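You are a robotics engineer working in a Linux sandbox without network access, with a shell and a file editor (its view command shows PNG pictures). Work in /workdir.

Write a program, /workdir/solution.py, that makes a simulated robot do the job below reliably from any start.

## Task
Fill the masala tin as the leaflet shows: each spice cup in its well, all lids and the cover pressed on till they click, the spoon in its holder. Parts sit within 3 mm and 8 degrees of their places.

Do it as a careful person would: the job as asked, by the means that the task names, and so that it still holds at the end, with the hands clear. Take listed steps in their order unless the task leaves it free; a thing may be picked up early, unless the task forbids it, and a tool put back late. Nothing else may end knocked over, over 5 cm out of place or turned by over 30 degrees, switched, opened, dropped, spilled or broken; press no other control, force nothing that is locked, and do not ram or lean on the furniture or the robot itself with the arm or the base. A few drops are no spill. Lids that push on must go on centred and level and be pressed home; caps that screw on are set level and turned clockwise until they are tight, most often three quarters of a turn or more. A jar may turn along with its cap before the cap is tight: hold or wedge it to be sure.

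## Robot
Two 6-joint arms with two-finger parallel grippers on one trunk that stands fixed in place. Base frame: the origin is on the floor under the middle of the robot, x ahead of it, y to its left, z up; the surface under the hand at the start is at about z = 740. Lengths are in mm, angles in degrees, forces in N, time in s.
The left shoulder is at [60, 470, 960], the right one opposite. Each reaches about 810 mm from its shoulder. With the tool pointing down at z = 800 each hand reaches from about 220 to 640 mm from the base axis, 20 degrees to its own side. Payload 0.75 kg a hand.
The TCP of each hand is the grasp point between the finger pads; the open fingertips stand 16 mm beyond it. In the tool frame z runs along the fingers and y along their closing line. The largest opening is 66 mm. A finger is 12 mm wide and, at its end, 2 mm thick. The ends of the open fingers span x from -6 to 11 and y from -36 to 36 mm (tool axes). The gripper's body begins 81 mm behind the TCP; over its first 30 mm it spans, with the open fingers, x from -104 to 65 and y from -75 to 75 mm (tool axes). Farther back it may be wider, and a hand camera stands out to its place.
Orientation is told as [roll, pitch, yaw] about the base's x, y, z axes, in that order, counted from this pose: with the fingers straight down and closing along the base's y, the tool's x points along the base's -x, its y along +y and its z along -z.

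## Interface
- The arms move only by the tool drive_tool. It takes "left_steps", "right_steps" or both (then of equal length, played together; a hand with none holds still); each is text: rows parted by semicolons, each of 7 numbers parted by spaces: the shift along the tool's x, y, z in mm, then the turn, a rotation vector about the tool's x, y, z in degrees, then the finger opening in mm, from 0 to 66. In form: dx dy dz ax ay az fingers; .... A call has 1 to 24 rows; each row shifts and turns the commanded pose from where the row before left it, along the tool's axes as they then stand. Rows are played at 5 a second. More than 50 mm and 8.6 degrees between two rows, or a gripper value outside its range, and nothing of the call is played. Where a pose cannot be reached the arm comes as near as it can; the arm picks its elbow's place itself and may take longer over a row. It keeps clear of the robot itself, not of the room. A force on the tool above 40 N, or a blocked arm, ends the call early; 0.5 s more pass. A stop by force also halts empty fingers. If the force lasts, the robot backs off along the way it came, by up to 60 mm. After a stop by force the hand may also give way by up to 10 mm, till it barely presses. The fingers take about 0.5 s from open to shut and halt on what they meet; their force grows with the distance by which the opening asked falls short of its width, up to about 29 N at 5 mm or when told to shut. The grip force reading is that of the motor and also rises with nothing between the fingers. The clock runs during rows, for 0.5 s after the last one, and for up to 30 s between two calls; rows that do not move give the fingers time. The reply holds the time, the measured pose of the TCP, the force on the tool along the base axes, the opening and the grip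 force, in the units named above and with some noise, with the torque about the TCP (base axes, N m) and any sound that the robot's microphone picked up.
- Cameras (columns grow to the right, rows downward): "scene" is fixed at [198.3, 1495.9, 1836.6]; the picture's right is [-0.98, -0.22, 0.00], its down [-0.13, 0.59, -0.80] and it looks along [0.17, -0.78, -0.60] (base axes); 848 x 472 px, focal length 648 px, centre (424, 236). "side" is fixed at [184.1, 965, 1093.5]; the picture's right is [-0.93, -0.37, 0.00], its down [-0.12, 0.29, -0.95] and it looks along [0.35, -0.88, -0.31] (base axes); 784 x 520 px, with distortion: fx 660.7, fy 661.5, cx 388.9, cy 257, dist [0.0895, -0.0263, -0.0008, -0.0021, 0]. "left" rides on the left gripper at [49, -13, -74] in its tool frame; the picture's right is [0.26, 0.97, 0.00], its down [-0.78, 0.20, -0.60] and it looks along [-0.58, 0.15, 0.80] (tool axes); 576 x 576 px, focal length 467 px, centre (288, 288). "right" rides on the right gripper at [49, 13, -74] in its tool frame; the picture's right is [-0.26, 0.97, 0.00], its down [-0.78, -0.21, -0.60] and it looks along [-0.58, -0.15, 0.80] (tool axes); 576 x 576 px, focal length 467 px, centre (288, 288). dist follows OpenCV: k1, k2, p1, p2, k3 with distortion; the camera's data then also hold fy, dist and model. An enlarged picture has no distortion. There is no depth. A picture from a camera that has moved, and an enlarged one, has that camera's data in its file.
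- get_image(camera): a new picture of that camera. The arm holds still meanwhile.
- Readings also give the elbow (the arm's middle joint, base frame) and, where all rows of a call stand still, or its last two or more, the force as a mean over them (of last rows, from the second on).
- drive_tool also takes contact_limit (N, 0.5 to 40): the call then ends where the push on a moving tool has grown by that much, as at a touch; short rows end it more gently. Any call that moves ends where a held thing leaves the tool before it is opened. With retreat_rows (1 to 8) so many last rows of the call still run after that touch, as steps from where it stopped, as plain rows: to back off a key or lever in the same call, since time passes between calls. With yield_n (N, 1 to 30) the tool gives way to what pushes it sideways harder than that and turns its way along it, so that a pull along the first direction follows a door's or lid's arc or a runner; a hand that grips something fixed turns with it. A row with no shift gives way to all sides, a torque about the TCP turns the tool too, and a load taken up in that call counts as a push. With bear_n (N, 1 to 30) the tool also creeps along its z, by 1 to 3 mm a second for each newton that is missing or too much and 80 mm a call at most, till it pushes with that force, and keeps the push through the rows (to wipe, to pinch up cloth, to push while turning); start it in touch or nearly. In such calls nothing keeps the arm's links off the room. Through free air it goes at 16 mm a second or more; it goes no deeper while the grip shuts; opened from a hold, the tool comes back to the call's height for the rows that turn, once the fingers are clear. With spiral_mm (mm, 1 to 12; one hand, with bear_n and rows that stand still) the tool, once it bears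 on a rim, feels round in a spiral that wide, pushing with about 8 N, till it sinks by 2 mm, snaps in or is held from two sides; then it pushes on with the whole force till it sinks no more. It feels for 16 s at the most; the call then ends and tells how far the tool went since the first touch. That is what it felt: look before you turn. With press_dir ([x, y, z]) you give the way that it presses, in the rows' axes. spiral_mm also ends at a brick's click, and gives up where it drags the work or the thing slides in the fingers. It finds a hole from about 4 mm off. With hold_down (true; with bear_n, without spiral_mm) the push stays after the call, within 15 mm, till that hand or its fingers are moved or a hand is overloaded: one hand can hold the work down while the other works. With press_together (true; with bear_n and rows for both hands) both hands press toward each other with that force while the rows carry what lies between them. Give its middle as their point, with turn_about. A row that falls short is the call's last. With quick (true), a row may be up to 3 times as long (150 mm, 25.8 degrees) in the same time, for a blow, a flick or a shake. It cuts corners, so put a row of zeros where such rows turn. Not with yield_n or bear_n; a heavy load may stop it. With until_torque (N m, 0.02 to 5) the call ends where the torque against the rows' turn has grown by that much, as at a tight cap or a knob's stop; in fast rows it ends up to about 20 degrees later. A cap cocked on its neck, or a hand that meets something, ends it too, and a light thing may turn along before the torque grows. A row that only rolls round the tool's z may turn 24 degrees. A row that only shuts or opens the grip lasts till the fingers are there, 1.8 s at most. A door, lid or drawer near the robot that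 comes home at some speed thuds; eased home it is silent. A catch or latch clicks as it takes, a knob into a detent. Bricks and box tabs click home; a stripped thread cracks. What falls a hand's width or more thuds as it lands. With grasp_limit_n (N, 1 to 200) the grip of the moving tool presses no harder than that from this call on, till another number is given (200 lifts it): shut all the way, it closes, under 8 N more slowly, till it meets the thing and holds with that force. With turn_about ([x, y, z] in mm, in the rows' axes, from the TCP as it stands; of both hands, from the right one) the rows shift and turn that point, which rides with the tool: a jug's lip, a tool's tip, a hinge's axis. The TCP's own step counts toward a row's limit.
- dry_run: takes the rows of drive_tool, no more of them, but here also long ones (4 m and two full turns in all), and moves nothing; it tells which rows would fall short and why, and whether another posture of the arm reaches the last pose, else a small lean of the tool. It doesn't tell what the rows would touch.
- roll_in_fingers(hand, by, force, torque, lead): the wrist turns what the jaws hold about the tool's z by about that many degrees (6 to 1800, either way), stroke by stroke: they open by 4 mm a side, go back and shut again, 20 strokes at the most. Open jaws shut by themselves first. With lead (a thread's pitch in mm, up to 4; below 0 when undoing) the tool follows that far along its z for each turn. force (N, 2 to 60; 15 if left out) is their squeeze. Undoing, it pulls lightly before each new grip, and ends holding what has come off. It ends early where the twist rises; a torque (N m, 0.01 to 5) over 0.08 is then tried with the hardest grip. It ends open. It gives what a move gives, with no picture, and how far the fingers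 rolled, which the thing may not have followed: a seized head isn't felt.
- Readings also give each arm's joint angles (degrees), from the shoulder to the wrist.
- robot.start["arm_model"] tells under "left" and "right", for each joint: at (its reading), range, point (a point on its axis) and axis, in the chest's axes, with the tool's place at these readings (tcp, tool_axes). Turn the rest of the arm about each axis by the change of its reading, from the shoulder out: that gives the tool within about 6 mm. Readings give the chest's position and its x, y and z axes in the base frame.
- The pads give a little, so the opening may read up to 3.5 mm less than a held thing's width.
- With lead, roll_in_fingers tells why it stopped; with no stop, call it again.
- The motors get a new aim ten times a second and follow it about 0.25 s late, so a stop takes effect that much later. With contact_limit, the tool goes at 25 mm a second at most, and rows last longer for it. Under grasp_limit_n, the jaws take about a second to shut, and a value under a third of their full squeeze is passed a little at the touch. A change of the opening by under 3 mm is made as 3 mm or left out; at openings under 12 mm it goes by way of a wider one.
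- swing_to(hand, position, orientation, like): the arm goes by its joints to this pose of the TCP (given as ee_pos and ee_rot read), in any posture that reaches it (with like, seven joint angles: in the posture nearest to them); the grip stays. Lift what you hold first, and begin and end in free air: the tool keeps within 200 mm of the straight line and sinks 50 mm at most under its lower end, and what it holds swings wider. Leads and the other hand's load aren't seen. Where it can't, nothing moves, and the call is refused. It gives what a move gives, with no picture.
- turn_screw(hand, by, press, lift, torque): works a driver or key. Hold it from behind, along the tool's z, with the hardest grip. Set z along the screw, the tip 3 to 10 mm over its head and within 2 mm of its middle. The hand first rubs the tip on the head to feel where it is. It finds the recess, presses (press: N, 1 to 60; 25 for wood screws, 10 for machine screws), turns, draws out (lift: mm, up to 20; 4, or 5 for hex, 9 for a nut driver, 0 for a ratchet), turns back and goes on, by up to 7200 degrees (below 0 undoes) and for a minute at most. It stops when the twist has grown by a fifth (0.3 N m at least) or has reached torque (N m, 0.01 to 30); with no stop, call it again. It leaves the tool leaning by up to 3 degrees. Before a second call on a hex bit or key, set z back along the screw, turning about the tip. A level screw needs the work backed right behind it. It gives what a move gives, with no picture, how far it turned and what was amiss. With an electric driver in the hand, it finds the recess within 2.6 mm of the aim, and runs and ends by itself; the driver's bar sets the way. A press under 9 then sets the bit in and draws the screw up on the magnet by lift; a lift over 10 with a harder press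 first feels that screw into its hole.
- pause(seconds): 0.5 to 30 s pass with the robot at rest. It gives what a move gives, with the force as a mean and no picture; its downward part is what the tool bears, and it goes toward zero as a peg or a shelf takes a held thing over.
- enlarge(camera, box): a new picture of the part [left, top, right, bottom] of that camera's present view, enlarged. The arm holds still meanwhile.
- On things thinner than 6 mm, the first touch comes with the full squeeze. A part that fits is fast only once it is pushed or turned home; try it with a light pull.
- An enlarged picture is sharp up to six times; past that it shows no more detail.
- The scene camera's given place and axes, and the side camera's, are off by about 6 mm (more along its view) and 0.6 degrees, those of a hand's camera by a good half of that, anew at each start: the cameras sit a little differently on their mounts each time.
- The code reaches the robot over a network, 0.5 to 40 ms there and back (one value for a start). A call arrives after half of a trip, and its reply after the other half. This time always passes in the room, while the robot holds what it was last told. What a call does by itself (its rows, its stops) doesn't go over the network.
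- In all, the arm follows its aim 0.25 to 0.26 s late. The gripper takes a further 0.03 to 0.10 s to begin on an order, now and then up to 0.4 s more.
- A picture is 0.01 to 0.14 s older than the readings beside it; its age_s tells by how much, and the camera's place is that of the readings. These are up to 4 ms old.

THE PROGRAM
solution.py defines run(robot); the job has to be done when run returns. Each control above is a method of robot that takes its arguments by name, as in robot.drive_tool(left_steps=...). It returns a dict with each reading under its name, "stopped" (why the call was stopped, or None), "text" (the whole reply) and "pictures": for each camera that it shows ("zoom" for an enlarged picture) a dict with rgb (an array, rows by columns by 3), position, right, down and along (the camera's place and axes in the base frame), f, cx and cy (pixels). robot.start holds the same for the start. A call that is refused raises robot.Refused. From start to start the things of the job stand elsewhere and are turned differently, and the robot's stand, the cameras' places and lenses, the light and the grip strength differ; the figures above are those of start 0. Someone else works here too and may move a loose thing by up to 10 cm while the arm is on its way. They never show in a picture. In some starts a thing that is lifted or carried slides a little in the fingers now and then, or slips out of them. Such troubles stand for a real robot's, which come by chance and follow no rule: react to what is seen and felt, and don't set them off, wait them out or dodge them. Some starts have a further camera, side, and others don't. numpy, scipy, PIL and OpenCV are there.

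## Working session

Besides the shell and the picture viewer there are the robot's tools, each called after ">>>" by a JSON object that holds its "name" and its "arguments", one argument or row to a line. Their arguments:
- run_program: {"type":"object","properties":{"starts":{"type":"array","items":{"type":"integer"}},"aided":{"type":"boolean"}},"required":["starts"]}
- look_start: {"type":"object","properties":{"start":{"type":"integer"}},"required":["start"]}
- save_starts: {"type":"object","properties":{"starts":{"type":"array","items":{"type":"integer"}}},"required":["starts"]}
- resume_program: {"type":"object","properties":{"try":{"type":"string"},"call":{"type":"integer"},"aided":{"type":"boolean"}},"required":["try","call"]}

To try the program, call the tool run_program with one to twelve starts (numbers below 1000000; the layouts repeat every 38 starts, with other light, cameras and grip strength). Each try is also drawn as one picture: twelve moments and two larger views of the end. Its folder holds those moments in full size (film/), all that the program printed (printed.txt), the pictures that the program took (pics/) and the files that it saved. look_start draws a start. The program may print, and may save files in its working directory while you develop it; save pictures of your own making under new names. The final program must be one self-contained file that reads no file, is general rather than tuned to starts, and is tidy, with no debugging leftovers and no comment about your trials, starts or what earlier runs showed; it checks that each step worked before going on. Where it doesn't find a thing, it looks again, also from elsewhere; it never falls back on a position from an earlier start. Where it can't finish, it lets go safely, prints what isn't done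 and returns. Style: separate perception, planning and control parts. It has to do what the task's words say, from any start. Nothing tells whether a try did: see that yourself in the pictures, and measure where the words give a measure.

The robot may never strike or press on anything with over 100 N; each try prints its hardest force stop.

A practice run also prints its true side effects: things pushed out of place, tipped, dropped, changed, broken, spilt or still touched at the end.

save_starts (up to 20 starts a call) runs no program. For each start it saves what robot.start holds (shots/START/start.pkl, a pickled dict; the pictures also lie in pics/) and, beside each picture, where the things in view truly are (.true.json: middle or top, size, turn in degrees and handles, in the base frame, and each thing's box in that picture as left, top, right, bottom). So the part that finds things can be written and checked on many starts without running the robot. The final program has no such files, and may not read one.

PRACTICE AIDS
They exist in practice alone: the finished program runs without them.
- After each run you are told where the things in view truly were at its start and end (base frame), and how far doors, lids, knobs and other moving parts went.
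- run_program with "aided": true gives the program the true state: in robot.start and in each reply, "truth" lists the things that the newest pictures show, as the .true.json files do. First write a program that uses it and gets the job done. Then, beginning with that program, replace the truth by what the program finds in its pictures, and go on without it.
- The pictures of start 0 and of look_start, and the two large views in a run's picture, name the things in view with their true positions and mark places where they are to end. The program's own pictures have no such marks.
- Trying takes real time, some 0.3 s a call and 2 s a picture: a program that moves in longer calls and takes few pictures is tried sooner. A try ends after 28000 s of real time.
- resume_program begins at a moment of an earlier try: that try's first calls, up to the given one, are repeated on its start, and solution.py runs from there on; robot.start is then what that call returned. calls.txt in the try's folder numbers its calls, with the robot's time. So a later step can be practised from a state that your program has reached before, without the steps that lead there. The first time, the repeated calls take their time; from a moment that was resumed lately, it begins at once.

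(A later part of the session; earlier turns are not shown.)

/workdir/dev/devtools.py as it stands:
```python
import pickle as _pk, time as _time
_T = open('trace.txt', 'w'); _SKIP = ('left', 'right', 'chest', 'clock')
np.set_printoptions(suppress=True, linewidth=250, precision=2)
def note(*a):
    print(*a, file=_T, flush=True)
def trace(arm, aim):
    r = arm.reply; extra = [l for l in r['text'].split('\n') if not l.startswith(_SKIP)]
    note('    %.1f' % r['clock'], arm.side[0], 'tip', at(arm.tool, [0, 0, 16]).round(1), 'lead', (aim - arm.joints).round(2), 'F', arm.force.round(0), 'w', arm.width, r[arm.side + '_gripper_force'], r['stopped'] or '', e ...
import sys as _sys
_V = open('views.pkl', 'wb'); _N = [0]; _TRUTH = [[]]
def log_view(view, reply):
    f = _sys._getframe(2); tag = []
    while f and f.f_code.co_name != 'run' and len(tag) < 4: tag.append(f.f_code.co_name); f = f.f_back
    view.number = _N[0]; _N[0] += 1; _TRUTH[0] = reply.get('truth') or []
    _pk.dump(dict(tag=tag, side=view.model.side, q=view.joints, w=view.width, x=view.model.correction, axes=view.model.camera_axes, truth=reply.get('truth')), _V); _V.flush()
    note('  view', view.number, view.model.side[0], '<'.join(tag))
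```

```bash
cd /workdir && cat build.sh && wc -l src/*.py && cat src/0*.py src/10_geometry.py src/20_perception.py
```

```text
#!/bin/sh
cd /workdir
if [ "$1" = final ]; then cat src/*.py | grep -v '# DEV$' > solution.py; else cat src/*.py dev/devtools.py $1 > solution.py; fi
python -m py_compile solution.py && wc -l solution.py
  189 src/10_geometry.py
  293 src/20_perception.py
  203 src/22_shapes.py
   54 src/24_calibration.py
  127 src/26_scene.py
  231 src/30_planning.py
  160 src/40_control.py
  410 src/50_job.py
 1667 total
"""Fills the masala tin: spice cups, their lids, the cover and the spoon.

Parts: geometry, perception, planning, control and the job itself.
Lengths are in mm, angles in degrees; poses are 4 x 4 matrices in the base frame.
"""
import copy
import functools
import itertools
import re
from typing import NamedTuple

import cv2
import numpy as np
from scipy.optimize import least_squares, linear_sum_assignment
from scipy.spatial.transform import Rotation

# The leaflet's order. Well 0 is the middle one; 1 to 6 follow anticlockwise from the spoon holder.
LEAFLET = [('cardamom', 0), ('rock salt', 3), ('chilli', 2), ('turmeric', 1),
           ('cumin', 6), ('rose petal', 5), ('mustard', 4)]

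# =============================================================================
# Geometry
# =============================================================================

TABLE = 740.0
UP = np.array([0.0, 0.0, 1.0])
FINGERS_DOWN = np.diag([-1.0, 1.0, -1.0])
norm = np.linalg.norm


def unit(v):
    return v / np.maximum(norm(v, axis=-1, keepdims=True), 1e-9)


def wrap(angle, period=360.0):
    return (angle + period / 2) % period - period / 2


def turn(vector):
    """Rotation matrix of a rotation vector."""
    return cv2.Rodrigues(np.radians(np.asarray(vector, float)))[0]


def turn_vector(matrix):
    return Rotation.from_matrix(matrix).as_rotvec(degrees=True)


def about_y(angle):
    return turn([0, angle, 0])


def about_z(angle):
    return turn([0, 0, angle])


def heading(v):
    return np.degrees(np.arctan2(v[1], v[0]))


def towards(angle):
    a = np.radians(angle)
    return np.stack([np.cos(a), np.sin(a), np.zeros_like(a)], -1)


def angle_between(a, b):
    return np.degrees(np.arccos(np.clip(unit(a) @ unit(b), -1, 1)))


def swing(a, b):
    """The shortest rotation that takes direction a to direction b."""
    return turn(unit(np.cross(a, b)) * angle_between(a, b))


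def frame(position=(0, 0, 0), axes=None):
    pose = np.eye(4)
    pose[:3, 3] = position
    if axes is not None:
        pose[:3, :3] = axes
    return pose


def inverse(pose):
    return frame(-pose[:3, :3].T @ pose[:3, 3], pose[:3, :3].T)


def at(pose, points=(0, 0, 0)):
    """Points given in a pose's own axes, told in the axes that the pose is given in."""
    return np.asarray(points, float) @ pose[:3, :3].T + pose[:3, 3]


def shifted(pose, shift):
    return frame(shift) @ pose


def nudged(pose, step):
    """The pose after a shift and a turn, both in its own axes."""
    return pose @ frame(step[:3], turn(step[3:]))


def blend(a, b, t):
    return frame(at(a) + t * (at(b) - at(a)), a[:3, :3] @ turn(t * turn_vector(a[:3, :3].T @ b[:3, :3])))


def gap(a, b):
    """Distance and angle between two poses."""
    cosine = (np.sum(a[:3, :3] * b[:3, :3]) - 1) / 2
    return norm(at(a) - at(b)), np.degrees(np.arccos(np.clip(cosine, -1, 1)))


def apart(a, b):
    """Level distance between two poses."""
    return norm(a[:2, 3] - b[:2, 3])


def tilt(pose):
    return angle_between(pose[:3, 2], UP)


def level(pose):
    """The pose set flat on the table."""
    return frame([*pose[:2, 3], TABLE], about_z(heading(pose[:3, 0])))


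def spun(angles):
    """Poses that are only turned about z."""
    return np.array([frame(axes=about_z(angle)) for angle in angles])


class ArmModel:
    """Kinematics of one arm, with a correction from the motors' readings to the true pose.

    The correction holds a shift and a turn of the shoulder, an offset for each
    joint, and a shift and a turn of the camera on its mount.
    """

    ELBOW = np.array([59.55, 0.0, 300.0])
    FOREARM = 300.0
    HAND = 199.8
    LOWEST = np.array([-175.0, -104.0, 2.0, -175.0, -105.0, -175.0])
    HIGHEST = np.array([175.0, 70.0, 178.0, 175.0, 126.0, 175.0])

    def __init__(self, side, camera_axes=None, correction=None):
        self.side = side
        self.sign = -1 if side == 'left' else 1
        self.camera_axes, self.camera_gains = camera_axes, np.ones(3, np.float32)
        self.correct(np.zeros(18) if correction is None else correction)

    def correct(self, correction):
        self.correction = correction
        self.shoulder = nudged(frame([60.0, -470.0 * self.sign, 960.0]), correction[:6])
        self.offsets = correction[6:12]
        lens = np.array([48.6, 12.9 * self.sign, -74.1]) + correction[12:15]
        self.mount = frame(lens, self.camera_axes) @ frame(axes=turn(correction[15:]))

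    def tool(self, joints):
        q = joints + self.offsets
        upper = about_z(self.sign * q[0]) @ about_y(q[1])
        fore = upper @ about_y(q[2])
        hand = fore @ about_z(self.sign * q[3]) @ about_y(q[4]) @ about_z(self.sign * q[5])
        return self.shoulder @ frame(upper @ self.ELBOW + fore[:, 2] * self.FOREARM + hand[:, 2] * self.HAND, hand)

    def joints(self, tool):
        """Joint readings, elbow up, for one tool pose or a stack of them; NaN beyond reach."""
        local = inverse(self.shoulder) @ tool
        x, y, z = np.moveaxis(local[..., :3, 3] - self.HAND * local[..., :3, 2], -1, 0)
        out, a, b = np.hypot(x, y), norm(self.ELBOW), self.FOREARM
        span, crank = np.hypot(out, z), np.arctan2(self.ELBOW[0], self.ELBOW[2])
        waist = np.arctan2(y, x)
        with np.errstate(invalid='ignore'):
            upper = np.arctan2(out, z) - np.arccos((a * a + span ** 2 - b * b) / (2 * a * span)) - crank
            elbow = np.arccos((span ** 2 - a * a - b * b) / (2 * a * b)) + crank
        rows = np.moveaxis(local[..., :3, :3], (-2, -1), (0, 1))
        ahead = np.cos(waist) * rows[0] + np.sin(waist) * rows[1]
        across = np.cos(waist) * rows[1] - np.sin(waist) * rows[0]
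        under = np.cos(upper + elbow) * ahead - np.sin(upper + elbow) * rows[2]
        along = np.sin(upper + elbow) * ahead + np.cos(upper + elbow) * rows[2]
        angles = [self.sign * waist, upper, elbow, self.sign * np.arctan2(across[2], under[2]),
                  np.arccos(np.clip(along[2], -1, 1)), self.sign * np.arctan2(along[1], -along[0])]
        return np.degrees(np.stack(angles, -1)) - self.offsets

    def jacobian(self, joints, point):
        """Shift of a point of the tool and turn of the tool, for a degree of each joint."""
        tool, moved = self.tool(joints), np.array([self.tool(joints + step) for step in np.eye(6) / 10])
        return 10 * np.c_[(moved - tool)[:, :3] @ [*point, 1], turn_vector(moved[:, :3, :3] @ tool[:3, :3].T)].T

    def distance(self, point):
        return norm((point - at(self.shoulder))[..., :2], axis=-1)


# =============================================================================
# Perception
# =============================================================================

ANY, DARK, GREY, BRASS, STEEL = range(5)  # how the inside of an outline differs from its outside

# What a shut finger and its carriage hide from the hand's camera (tool axes).
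FINGER_PARTS = [np.array([[7.7, 0, 17], [7.7, 2, 17], [-2.5, 0, 17], [-28, 7, -55], [19.5, 31, -45], [25, 6, -45]]),
                np.array([[x, y, z] for y in (7, 40) for x, z in ((17, -36), (26, -44), (27, -70), (-20, -70))])]

WOOD = np.float32([156, 126, 88])
CELL = 2.0
GRID = np.stack(np.meshgrid(np.arange(150, 950, CELL), np.arange(-800, 800, CELL), [0], indexing='ij'), -1)[:, :, 0]


class View:
    """A picture from a hand camera, with the joint readings that it was taken at."""

    def __init__(self, picture, joints, width, model):
        self.rgb, self.focal = picture['rgb'], picture['f']
        self.centre = np.array([picture['cx'], picture['cy']]) - 0.5
        self.joints, self.width, self.model = joints, width, model
        self.place()

    def place(self):
        """Sets the camera's pose, and what the fingers hide, from the arm's present model."""
        self.tool = self.model.tool(self.joints)
        self.pose = self.tool @ self.model.mount
        self.open = np.pad(np.ones(np.subtract(self.rgb.shape[:2], 6), np.uint8), 3)
        for side, part in itertools.product((-1, 1), FINGER_PARTS):
            self.hide(at(self.tool, (part + [0, self.width / 2, 0]) * [1, side, 1]))

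    def hide(self, points):
        hull = cv2.convexHull(self.project(points).clip(-3e4, 3e4).astype(np.int32))
        self.open = cv2.polylines(cv2.fillConvexPoly(self.open.copy(), hull, 0), [hull], True, 0, 6)

    def from_tool(self):
        """The same view with the tool's axes in the place of the base frame."""
        view = copy.copy(self)
        view.tool, view.pose = np.eye(4), self.model.mount
        return view

    def project(self, points):
        local = at(inverse(self.pose), points)
        return self.centre + self.focal * local[..., :2] / np.maximum(local[..., 2:], 1.0)

    def on_plane(self, pixels, height):
        rays = np.c_[(pixels - self.centre) / self.focal, np.ones(len(pixels))] @ self.pose[:3, :3].T
        return at(self.pose) + rays * (height - self.pose[2, 3]) / np.minimum(rays[:, 2:], -1e-3)

    def shows(self, pixels):
        column, row = np.moveaxis(np.clip(np.rint(pixels), 0, len(self.open) - 1).astype(int), -1, 0)
        return self.open[row, column] > 0

    @functools.lru_cache(maxsize=6)
    def smooth(self, sigma):
        return cv2.GaussianBlur(self.rgb.astype(np.float32), (0, 0), sigma)

    def colours(self, pixels):
        return cv2.remap(self.smooth(0.8), pixels.astype(np.float32), None, cv2.INTER_LINEAR,
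                         borderMode=cv2.BORDER_REPLICATE) * self.model.camera_gains

    def from_above(self, height):
        """The picture laid on the grid at a height, and the cells that it shows."""
        pixels = self.project(GRID + UP * height)
        steep = norm(GRID[..., :2] - self.pose[:2, 3], axis=-1) < 1.4 * (self.pose[2, 3] - height)
        return self.colours(pixels), self.shows(pixels) & steep


def white_balance(views):
    """The gains that give the table's wood its usual colour in a camera's views."""
    colours = np.vstack([colours[shown] for colours, shown in (view.from_above(TABLE) for view in views)])
    warmth = np.log((colours[:, 0] + 3) / (colours[:, 2] + 3))
    return WOOD / np.median(colours[warmth > np.percentile(warmth, 80) - 0.15], 0)


def camera_pose(picture):
    u, _, v = np.linalg.svd(np.stack([picture['right'], picture['down'], picture['along']], 1))
    return frame(picture['position'], u @ v)


# ---- Outlines: rows of a point, a tangent (anticlockwise as seen) and a kind of edge.

def ring(radius, height, count=32, centre=(0, 0, 0)):
    return towards(np.arange(count) * 360 / count) * radius + UP * height + centre


def circle(radius, height, count, kind=ANY, centre=(0, 0, 0)):
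    return np.c_[ring(radius, height, count, centre), np.cross(UP, ring(1, 0, count)), np.full(count, kind)]


def hole(radius, height, count, kind=ANY, centre=(0, 0, 0)):
    return circle(radius, height, count, kind, centre) * [1, 1, 1, -1, -1, -1, 1]


def lathe(*profile):
    return np.vstack([ring(radius, height) for radius, height in profile])


def silhouette(body, eye, count, kind):
    """The outline of a convex body."""
    local = (body - eye) @ swing(-UP, body.mean(0) - eye)
    corners = body[cv2.convexHull((-local[:, :2] / local[:, 2:]).astype(np.float32), returnPoints=False)[:, 0]]
    sides = np.roll(corners, -1, 0) - corners
    lengths = np.maximum(norm(np.cross(sides, unit(corners - eye)), axis=1), 1e-6)
    ends = np.cumsum(lengths)
    marks = (np.arange(count) + 0.5) / count * ends[-1]
    i = np.searchsorted(ends, marks)
    points = corners[i] + sides[i] * (1 - (ends[i] - marks) / lengths[i])[:, None]
    return np.c_[points, unit(sides[i]), np.full(count, kind)]


def clear_of(outline, eye, body):
    """What a convex body in front of an outline leaves to be seen of it."""
    edge = silhouette(body, eye, 24, ANY)
    return outline[np.any((outline[:, :3] - eye) @ np.cross(edge[:, :3] - eye, edge[:, 3:6]).T > 0, 1)]


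def sight_at(outline, eye, height):
    """Where the lines of sight to an outline cross a height."""
    points = outline[:, :3]
    part = np.clip((height - points[:, 2:]) / np.maximum(eye[2] - points[:, 2:], 1.0), 0, 1)
    return (points + (eye - points) * part)[:, :2]


def not_behind(outline, eye, centre, radius, height):
    """What an upright cylinder leaves to be seen of an outline."""
    start = outline[:, :2] - centre[:2]
    way = sight_at(outline, eye, height) - outline[:, :2]
    part = np.clip(-np.sum(start * way, 1) / np.maximum(np.sum(way * way, 1), 1e-9), 0, 1)
    return outline[(norm(start + way * part[:, None], axis=1) > radius) | (outline[:, 2] >= height)]


# ---- Fitting outlines to pictures

class Sighting:
    """A fitted pose. Support is the share of the outline in view that lies on edges."""

    def __init__(self, pose, support=0.0, share=0.0, information=None):
        self.pose, self.support, self.share, self.information = pose, support, share, information
        self.score = support * min(share / 0.5, 1.0)

    def good(self, support, share=0.3):
        return self.support >= support and self.share >= share


def edges_across(view, pixels, normals, kinds, reach):
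    """For each place on lines across an outline: the nearest edge's offset and its strength."""
    offsets = np.arange(-reach - 2, reach + 3)
    lines = pixels[:, None] + offsets[:, None] * normals[:, None]
    along = normals[:, None, ::-1] * [1.3, -1.3]
    colours = view.colours(np.vstack([lines - along, lines, lines + along])).reshape(3, *lines.shape[:2], 3).mean(0)
    red, green, blue = np.moveaxis(colours, -1, 0)
    level = colours.mean(-1)
    cues = np.stack([level, colours.max(-1), 200 * colours.std(-1) / (level + 20), 120 * blue / (green + red + 20),
                     -colours.min(-1)])
    cue = cues[kinds, np.arange(len(kinds))]
    slope = np.where(kinds[:, None] == ANY, norm(colours[:, 2:] - colours[:, :-2], axis=-1) / 1.7,
                     cue[:, 2:] - cue[:, :-2]) / 2
    before, here, after = slope[:, :-2], slope[:, 1:-1], slope[:, 2:]
    peaks = (here > before) & (here >= after) & (here > 0.9) & view.shows(lines[:, 2:-2])
    peaks &= here > 0.15 * cv2.dilate(np.ascontiguousarray(here), np.ones((1, 11), np.uint8))
    places = offsets[2:-2] + 0.5 * (after - before) / np.maximum(2 * here - before - after, 1e-6)
    strength = np.where(peaks, here / (np.abs(here) + np.array([2.0, 3.0, 0.8, 1.0, 3.0])[kinds, None]), 0)
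    index = np.arange(2 * reach + 1)
    left = np.maximum.accumulate(np.where(peaks, index, -999), 1)
    right = np.minimum.accumulate(np.where(peaks, index, 999)[:, ::-1], 1)[:, ::-1]
    nearest = np.clip(np.where(index - left <= right - index, left, right), 0, 2 * reach)
    return np.take_along_axis(np.where(peaks, places, 0), nearest, 1), np.take_along_axis(strength, nearest, 1)


def lay_over(shape, view, pose):
    """The outline in a picture: pixels, normals, kinds, their shifts with the pose, and the share in view."""
    outline = shape(at(inverse(pose) @ view.pose))
    pixels = view.project(at(pose, outline[:, :3]))
    shown = view.shows(pixels)
    outline, pixels = outline[shown], pixels[shown]
    points = outline[:, :3]
    ways = np.array([outline[:, 3:6], *(0 * points + axis for axis in np.eye(3)),
                     *(np.cross(np.radians(axis), points) for axis in np.eye(3))])
    flow = (view.project(at(pose, points + 0.01 * ways)) - pixels) * 100
    normals = unit(flow[0][:, ::-1] * [-1, 1])
    return pixels, normals, outline[:, 6].astype(int), np.sum(flow[1:] * normals, -1).T, shown.mean()


def fit(shape, views, guess, spread, starts=100):
    """The pose near a guess at which a shape's outline lies best on the edges in some views.

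    The spread tells how far the guess may be off, in shifts and turns about its own axes.
    """
    spread = np.maximum(np.asarray(spread, float), 1e-3)
    random = np.random.default_rng(0)
    found = np.zeros(6)
    for scope, count in ((1.0, starts), (0.3, starts // 3), (0.0, 1)):
        pose = nudged(guess, found * spread)
        laid = [(view, *lay_over(shape, view, pose)) for view in views]
        laid = [entry for entry in laid if len(entry[1]) > 8]
        if not laid:
            return Sighting(guess)
        slopes = np.vstack([entry[4] for entry in laid]) * spread
        width = scope * np.percentile(norm(slopes, axis=1), 75)
        reach = int(np.clip(3 * width, 6, 90))
        places, strength = map(np.vstack, zip(*(edges_across(*entry[:4], reach) for entry in laid)))
        products = (slopes[:, :, None] * slopes[:, None]).reshape(-1, 36)
        steps = scope * random.standard_normal((count, 6))
        steps[0] = 0
        rows = np.arange(len(slopes))
        for tolerance in np.r_[np.geomspace(max(width / 2, 1.5), 1.0, 8), 1.0]:
            moved = steps @ slopes.T
            columns = np.clip(np.rint(moved).astype(int) + reach, 0, 2 * reach)
            misses = places[rows, columns] - moved
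            merit = strength[rows, columns] / (1 + (misses / (1.8 * tolerance)) ** 2) ** 2
            weights = merit / (2 * tolerance) ** 2
            information = (weights @ products).reshape(-1, 6, 6)
            pull = (weights * misses) @ slopes - (steps + found)
            steps = steps + np.linalg.solve(information + np.eye(6), pull[..., None])[..., 0]
        best = np.argmax(merit.sum(1) - 0.5 * np.sum((steps + found) ** 2, 1))
        found = found + steps[best]
    return Sighting(nudged(guess, found * spread), merit[best].mean(), max(entry[5] for entry in laid),
                    information[best] / np.outer(spread, spread))


def best_fit(shape, view, guesses, spread, starts=24):
    best = max((fit(shape, [view], guess, spread, starts) for guess in guesses), key=lambda seen: seen.score)
    return fit(shape, [view], best.pose, np.multiply(spread, 0.6), starts)


def edges_in(view):
    """The pixels on a picture's edges, and the ways that the edges run."""
    smooth = view.smooth(1.0)
    dx, dy = cv2.Sobel(smooth, -1, 1, 0), cv2.Sobel(smooth, -1, 0, 1)
    edges = cv2.Canny(dx.astype(np.int16), dy.astype(np.int16), 16, 36, L2gradient=True)
    rows, columns = np.nonzero(edges * view.open)
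    channel = np.argmax(np.hypot(dx[rows, columns], dy[rows, columns]), 1)
    return np.c_[columns, rows], unit(np.c_[-dy[rows, columns, channel], dx[rows, columns, channel]])


def scan(shape, view, attitudes, heights, most, step=3, tile=48):
    """The poses, all over a picture, at which a shape's outline comes nearest to edges that run its way."""
    def sector(ways):
        return np.rint(np.arctan2(ways[:, 1], ways[:, 0]) * 16 / np.pi).astype(int) % 16

    pixels, ways = edges_in(view)
    free = np.ones((16, *view.open.shape), np.uint8)
    for slack in (-1, 0, 1):
        free[(sector(ways) + slack) % 16, pixels[:, 1], pixels[:, 0]] = 0
    distances = np.array([cv2.distanceTransform(layer, cv2.DIST_L2, 3)[::step, ::step] for layer in free])
    nearness = np.pad(np.exp(-(distances / 5) ** 2), ((0, 0), (2 * tile, 2 * tile), (2 * tile, 2 * tile)))
    tiles = np.lib.stride_tricks.sliding_window_view(nearness, (tile, tile), (1, 2))
    found = []
    for corner, height in itertools.product(itertools.product(range(0, len(distances[0]), tile), repeat=2), heights):
        middle = (np.array(corner) + tile / 2) * step
        for pose in frame(view.on_plane(middle[None], height)[0]) @ attitudes:
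            outline = shape(at(inverse(pose) @ view.pose))[::2]
            here, ahead = (view.project(at(pose, outline[:, :3] + t * outline[:, 3:6])) for t in (0, 0.1))
            cells = np.clip(np.rint((here - middle) / step).astype(int) + 2 * tile, 0, 4 * tile) + corner
            scores = tiles[sector(ahead - here), cells[:, 1], cells[:, 0]].mean(0)
            pixel = (np.array(divmod(np.argmax(scores), tile))[::-1] + corner) * step
            spots = view.on_plane(np.array([pixel, middle]), height)
            found.append((scores.max(), shifted(pose, spots[0] - spots[1])))
    return [pose for _, pose in sorted(found, key=lambda entry: -entry[0])[:most]]


def circles_in(view, radius, height, most):
    """Middles of level circles of a radius at a height, the plainest first."""
    pixels, along = edges_in(view)
    points = view.on_plane(pixels, height)
    ways = view.on_plane(pixels + along, height) - points
    across = np.cross(unit(ways), UP) * radius
    cell, corner = np.sqrt(radius) / 2, at(view.pose)[:2] - 700
    lines = np.arange(0, 1400, cell)
    votes = sum(np.histogram2d(*(middles[:, :2] - corner).T, (lines, lines),
                               weights=np.minimum(norm(ways, axis=1), 1.5))[0]
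                for middles in (points + across, points - across))
    votes = cv2.GaussianBlur(votes, (0, 0), 1.5) * 2.25 / radius
    peaks = np.argwhere((votes == cv2.dilate(votes, np.ones((11, 11)))) & (votes > 0.15))
    peaks = sorted(peaks, key=lambda peak: -votes[tuple(peak)])[:most]
    return [np.r_[corner + (peak + 0.5) * cell, height] for peak in peaks]


def distinct(spots):
    return [spot for i, spot in enumerate(spots) if all(norm(spot - other) > 6 for other in spots[:i])]


def dark_spots(view, height, most):
    """Middles of dark spots about as wide as a knob, the darkest first."""
    colours, shown = view.from_above(height)
    shade = cv2.morphologyEx(np.log(colours.max(-1) + 10), cv2.MORPH_BLACKHAT, np.ones((17, 17), np.uint8))
    shade = cv2.GaussianBlur(cv2.morphologyEx(shade, cv2.MORPH_OPEN, np.ones((4, 4), np.uint8)), (0, 0), 2.5)
    peaks = (shade == cv2.dilate(shade, np.ones((15, 15)))) & (shade > 0.1) & shown
    return list(GRID[peaks][np.argsort(-shade[peaks])[:most]] + UP * height)

cat: 'src/0*.py': No such file or directory
```

```bash
cd /workdir && cat src/22_shapes.py src/24_calibration.py
```

```text
# ---- The things of the job

WAITING, CARRIED, ARRIVED, LOWERED, SEATED, FALLEN = range(6)


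class Thing:
    """Stands upright along its own z, within a cylinder of a radius that reaches below and above its origin."""
    name, radius, below, above = '', 0.0, 0.0, 0.0
    attitudes = [np.eye(3)] + [turn(15 * towards(angle)) for angle in range(0, 360, 60)]
    spread = (4, 4, 4, 4, 4, 0)
    least_support = 0.5

    def __init__(self):
        self.pose, self.state = None, WAITING

    def outline(self, eye):
        raise NotImplementedError

    def sight(self, view, spot):
        """The thing as a view shows it near a spot; None if it isn't there."""
        seen = best_fit(self.outline, view, [frame(spot, axes) for axes in self.attitudes], self.spread)
        return seen if seen.good(self.least_support, 0.45) else None

    def unlikeness(self, view, pose):
        """Above 1 for another thing of the same shape."""
        return 0.0


class Cup(Thing):
    """Origin in the middle of the rim."""
    radius, below, above = 27.0, 36.0, 0.0
    tubes = [(0, 27, 0)]
    body = lathe((27, 0), (27, -36))
    opaque = [body]
    tints = {'cardamom': (110, 125, 68), 'rock salt': (167, 161, 155), 'chilli': (130, 49, 42),
             'turmeric': (164, 123, 35), 'cumin': (95, 71, 52), 'rose petal': (155, 79, 102), 'mustard': (53, 48, 46)}

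    def __init__(self, spice):
        super().__init__()
        self.spice, self.name = spice, spice + ' cup'

    def outline(self, eye):
        spice = circle(25.8, -13.5, 40)
        band = np.vstack([circle(27, -5.4, 40), circle(27, -14.1, 40)])
        facing = np.sum(unit(eye - band[:, :3])[:, :2] * band[:, :2], 1) > 8
        return np.vstack([circle(27, 0, 40, STEEL), hole(25.8, 0, 40, STEEL), band[facing],
                          spice[norm(sight_at(spice, eye, 0), axis=1) < 24]])

    def spots(self, view):
        return circles_in(view, 26.5, TABLE + 41, 10)

    def unlikeness(self, view, pose):
        spice = lathe((6, -13.5), (12, -13.5), (18, -13.5))
        pixels = view.project(at(pose, spice[norm(sight_at(spice, at(inverse(pose) @ view.pose), 0), axis=1) < 22]))
        pixels = pixels[view.shows(pixels)]
        if len(pixels) < 12:
            return np.inf
        colour = np.median(view.colours(pixels[None])[0], 0)
        ratios = np.log((colour + 3) / (np.array(list(self.tints.values())) + 3))
        distances = dict(zip(self.tints, norm(ratios @ [[3, 0, 0.5], [-3, -2, 0.5], [0, 2, 0.5]], axis=1)))
        return distances[self.spice] if min(distances, key=distances.get) == self.spice else np.inf


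class Lid(Thing):
    """Origin at the foot of the knob."""
    name, radius, below, above = 'lid', 28.0, 9.0, 13.0
    tubes = [(0, 28, 0), (0, 7.5, 13)]
    knob = lathe((6.5, 0), (7.5, 10.8), (6, 13))
    body = np.vstack([knob, lathe((28, -1), (24, -9))])
    opaque = [knob]

    def sight(self, view, spot):
        if self.state == SEATED:
            seen = best_fit(self.outline, view, [frame(spot)], (4, 4, 1, 2, 2, 0))
            return seen if seen.good(0.6) else None
        return super().sight(view, spot)

    def outline(self, eye):
        if self.state in (ARRIVED, LOWERED, SEATED):  # over steel the clear disc hardly shows
            return silhouette(self.knob, eye, 48, DARK)
        disc = np.vstack([circle(28, -0.4, 56, GREY), circle(23.3, -3.2, 20)])
        return np.vstack([silhouette(self.knob, eye, 36, DARK), not_behind(disc, eye, np.zeros(3), 8, 13)])

    def spots(self, view):
        return distinct([spot - UP * 6 for spot in dark_spots(view, TABLE + 21, 20)]
                        + circles_in(view, self.radius, TABLE + 15, 12))


class Cover(Thing):
    """Origin in the middle of the steel ring's top."""
    name, radius, below, above = 'cover', 102.0, 14.0, 20.0
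    attitudes, spread = [np.eye(3)], (6, 6, 5, 2, 2, 0)
    tubes = [(0, 102, 0), (0, 12.5, 20.5)]
    knob = lathe((9.6, 0), (12.5, 16.2), (11.1, 20.5))
    body = np.vstack([knob, lathe((102, 0), (102, -14))])
    opaque = [knob] + [lathe((83, 0), (103, 0), (103, -14)).reshape(3, 32, 3)[:, [i - 1, i]].reshape(6, 3)
                       for i in range(32)]

    def outline(self, eye):
        steel = np.vstack([circle(102, 0, 70), circle(84.25, 0, 70)])
        return np.vstack([steel, silhouette(self.knob, eye, 40, BRASS), circle(11.1, 20.5, 16)])

    def spots(self, view):
        return circles_in(view, 84.25, TABLE + 21, 2) + circles_in(view, 102, TABLE + 21, 2)


class Spoon(Thing):
    """Origin in the middle of the bowl, which is wide along x and hollow towards -y."""
    name, radius, below, above = 'spoon', 11.0, 63.3, 14.0
    attitudes, spread = [about_z(angle) for angle in range(0, 360, 45)], (4, 4, 3, 1.5, 1.5, 14)
    least_support = 0.53
    tubes = [(0, 11, 14)]
    handle = lathe((3.4, -63.3), (3.5, -22.3), (2, -13.3))
    bowl = np.vstack([ring(size, depth)[:, [0, 2, 1]] * [10.3, 1, 14]
                      for size, depth in ((1, -1.2), (0.75, 1.4), (0.4, 3))])
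    stand = lathe((9, -63.3), (9, -45.3))
    body = np.vstack([handle, bowl])
    opaque = [handle, bowl]

    def outline(self, eye):
        handle, bowl = silhouette(self.handle, eye, 48, ANY), silhouette(self.bowl, eye, 40, ANY)
        handle = handle[handle[:, 2] < -17]
        if self.state in (WAITING, SEATED):
            lower = handle[handle[:, 2] > (-41 if self.state == WAITING else -33)]
            lower[::2, 6] = bowl[::2, 6] = BRASS
            if self.state == WAITING:
                lower = np.vstack([lower, clear_of(silhouette(self.stand, eye, 24, DARK), eye, self.handle)])
        elif self.state == LOWERED:  # the cover may hide the rest
            lower = handle[handle[:, 2] > -36]
        else:
            end = circle(3.3, -self.below, 40)
            lower = np.vstack([handle, end[end[:, :2] @ unit(eye[:2]) > 1.5]])
        return np.vstack([clear_of(lower, eye, self.bowl), bowl])

    def spots(self, view):
        return [spot + UP * 53 for spot in dark_spots(view, TABLE + 18, 12)]


class Tin(Thing):
    """Origin in the middle of its underside; x points to the spoon holder."""
    name, radius, below, above = 'tin', 98.0, 0.0, 64.0
    spread = (6, 6, 8, 2, 2, 5)
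    least_support = 0.47
    tubes = [(96.7, 98, 64)]
    wells = np.vstack([np.zeros(3), 61.5 * towards(np.arange(30, 360, 60))])
    holder = np.array([116.0, 0.0, 36.0])
    seat_heights = {Cup: 40.0, Lid: 43.0, Cover: 66.5, Spoon: 71.8}

    def __init__(self):
        super().__init__()
        self.contents = {}  # things in their seats, with their poses in the tin's axes

    @property
    def attitudes(self):
        yaw = 0 if self.pose is None else heading(self.pose[:3, 0])
        return [about_z(yaw + angle) for angle in range(-20, 31, 10)]

    def move(self, pose):
        self.pose = pose
        for thing, inside in self.contents.items():
            thing.pose = pose @ inside

    def seat(self, thing, well=0):
        """Where a thing belongs, in the tin's axes. A lid goes where its cup has come to stand."""
        place = self.holder if isinstance(thing, Spoon) else self.wells[well]
        if isinstance(thing, Lid):
            place = min(self.rims(), key=lambda rim: norm(rim - place))
        return frame([*place[:2], self.seat_heights[type(thing)]])

    def rims(self):
        return [at(inside) for thing, inside in self.contents.items() if isinstance(thing, Cup)]

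    def outline(self, eye):
        rims = self.rims()
        empty = [well for well in self.wells if all(norm((rim - well)[:2]) > 10 for rim in rims)]
        inside = np.vstack([circle(*size, 20, ANY, well) for well in empty for size in ((28.4, 13.2), (28.8, 15.4))]
                           + [circle(radius, 0, 28, ANY, rim) for rim in rims for radius in (27, 25.8)])
        for rim in rims:
            inside = not_behind(inside, eye, rim, 27.5, 39)
        covered = any(isinstance(thing, Cover) for thing in self.contents)
        inner, outer, top = (84.25, 102, self.seat_heights[Cover]) if covered else (96.7, 98, 64)
        return np.vstack([circle(outer, top, 90), circle(inner, top, 90), self.holder_outline(eye),
                          inside[norm(sight_at(inside, eye, top), axis=1) < inner - 2]])

    def spots(self, view):
        return [middle - UP * self.above for middle in circles_in(view, self.radius, TABLE + self.above, 2)]

    def holder_outline(self, eye):
        rings = [circle(*size, self.holder) for size in ((8.2, -1, 24, BRASS), (6, 0.5, 20, ANY), (4.3, -2.9, 16, DARK))]
        return not_behind(np.vstack(rings), eye, UP, 102, 66)


def finger_outline(width):
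    """The edges of both open fingers, in the tool's axes."""
    corners = np.array([[-22.5, 5.7, -40], [-2.2, 0, 17], [7.5, 0.1, 17], [7.7, 2, 17], [13.4, 16, -13]])
    rows = []
    for a, b, count in ((1, 0, 16), (2, 1, 6), (3, 4, 12)):
        for t in np.linspace(0.12, 0.88, count):
            way = corners[b] - corners[a]
            rows.append(np.r_[corners[a] + t * way + [0, width / 2, 0], unit(way), DARK])
    return np.vstack([rows, np.array(rows) * [1, -1, 1, -1, 1, -1, 1]])


# ---- Calibration

class Calibration:
    """Learns the arms' corrections from how their cameras see their own fingers and the standing tin."""

    EXPECTED = np.array([6, 6, 5, 0.4, 0.4, 0.5, 0.7, 1.2, 1.2, 2.5, 2.5, 2.5, 4, 4, 4, 0.4, 0.4, 0.4])

    def __init__(self, models):
        self.models = models
        self.records = []

    def add(self, view, seen, stand):
        """Sightings with the same stand show the tin in one and the same place; None stands for the fingers."""
        relative = inverse(view.pose) @ seen.pose
        least = np.repeat([0.35 * max(1, norm(at(relative)) / 280) ** 3, 0.12], 3)
        doubt = np.linalg.inv(4 * seen.information + 1e-6 * np.eye(6)) + np.diag(least ** 2)
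        self.records.append((self.models.index(view.model), view.joints, stand, relative,
                             np.linalg.cholesky(np.linalg.inv(doubt)).T))

    def add_fingers(self, views):
        views = [view.from_tool() for view in views]
        for view in views:
            view.open = np.pad(np.ones_like(view.open)[2:-2, 2:-2], 2)
        seen = fit(lambda eye: finger_outline(views[0].width), views, np.eye(4), [3, 3, 4, 0.3, 0.3, 0.3], 200)
        note('fingers', views[0].model.side, round(seen.support, 2), at(seen.pose))  # DEV
        if seen.good(0.35):
            self.add(views[0], seen, None)

    def solve(self):
        stands = {stand: level(self.models[i].tool(joints) @ self.models[i].mount @ relative)
                  for i, joints, stand, relative, _ in self.records if stand is not None}
        size = 18 * len(self.models)

        def misses(x):
            corrections = x[:size].reshape(-1, 18)
            models = [ArmModel(model.side, model.camera_axes, c) for model, c in zip(self.models, corrections)]
            places = {stand: nudged(pose, [a, b, 0, 0, 0, c])
                      for (stand, pose), (a, b, c) in zip(stands.items(), x[size:].reshape(-1, 3))}
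            errors = list(corrections / self.EXPECTED)
            for i, joints, stand, relative, weight in self.records:
                expected = np.eye(4) if stand is None else inverse(models[i].tool(joints)) @ places[stand]
                step = inverse(models[i].mount @ relative) @ expected
                axes = step[:3, :3] @ about_z(-60 * round(heading(step[:3, 0]) / 60))
                error = weight @ np.r_[at(step), turn_vector(axes)]
                errors.append(error / (1 + error @ error / 25) ** 0.3)
            return np.concatenate(errors)

        start = np.concatenate([model.correction for model in self.models] + [np.zeros(3 * len(stands))])
        result = least_squares(misses, start, xtol=1e-3, max_nfev=15)
        for model, correction in zip(self.models, result.x[:size].reshape(-1, 18)):
            model.correct(correction)
        note('calibration', result.x[:size].round(1), norm(result.fun[size:].reshape(-1, 6), axis=1).round(1))  # DEV
```

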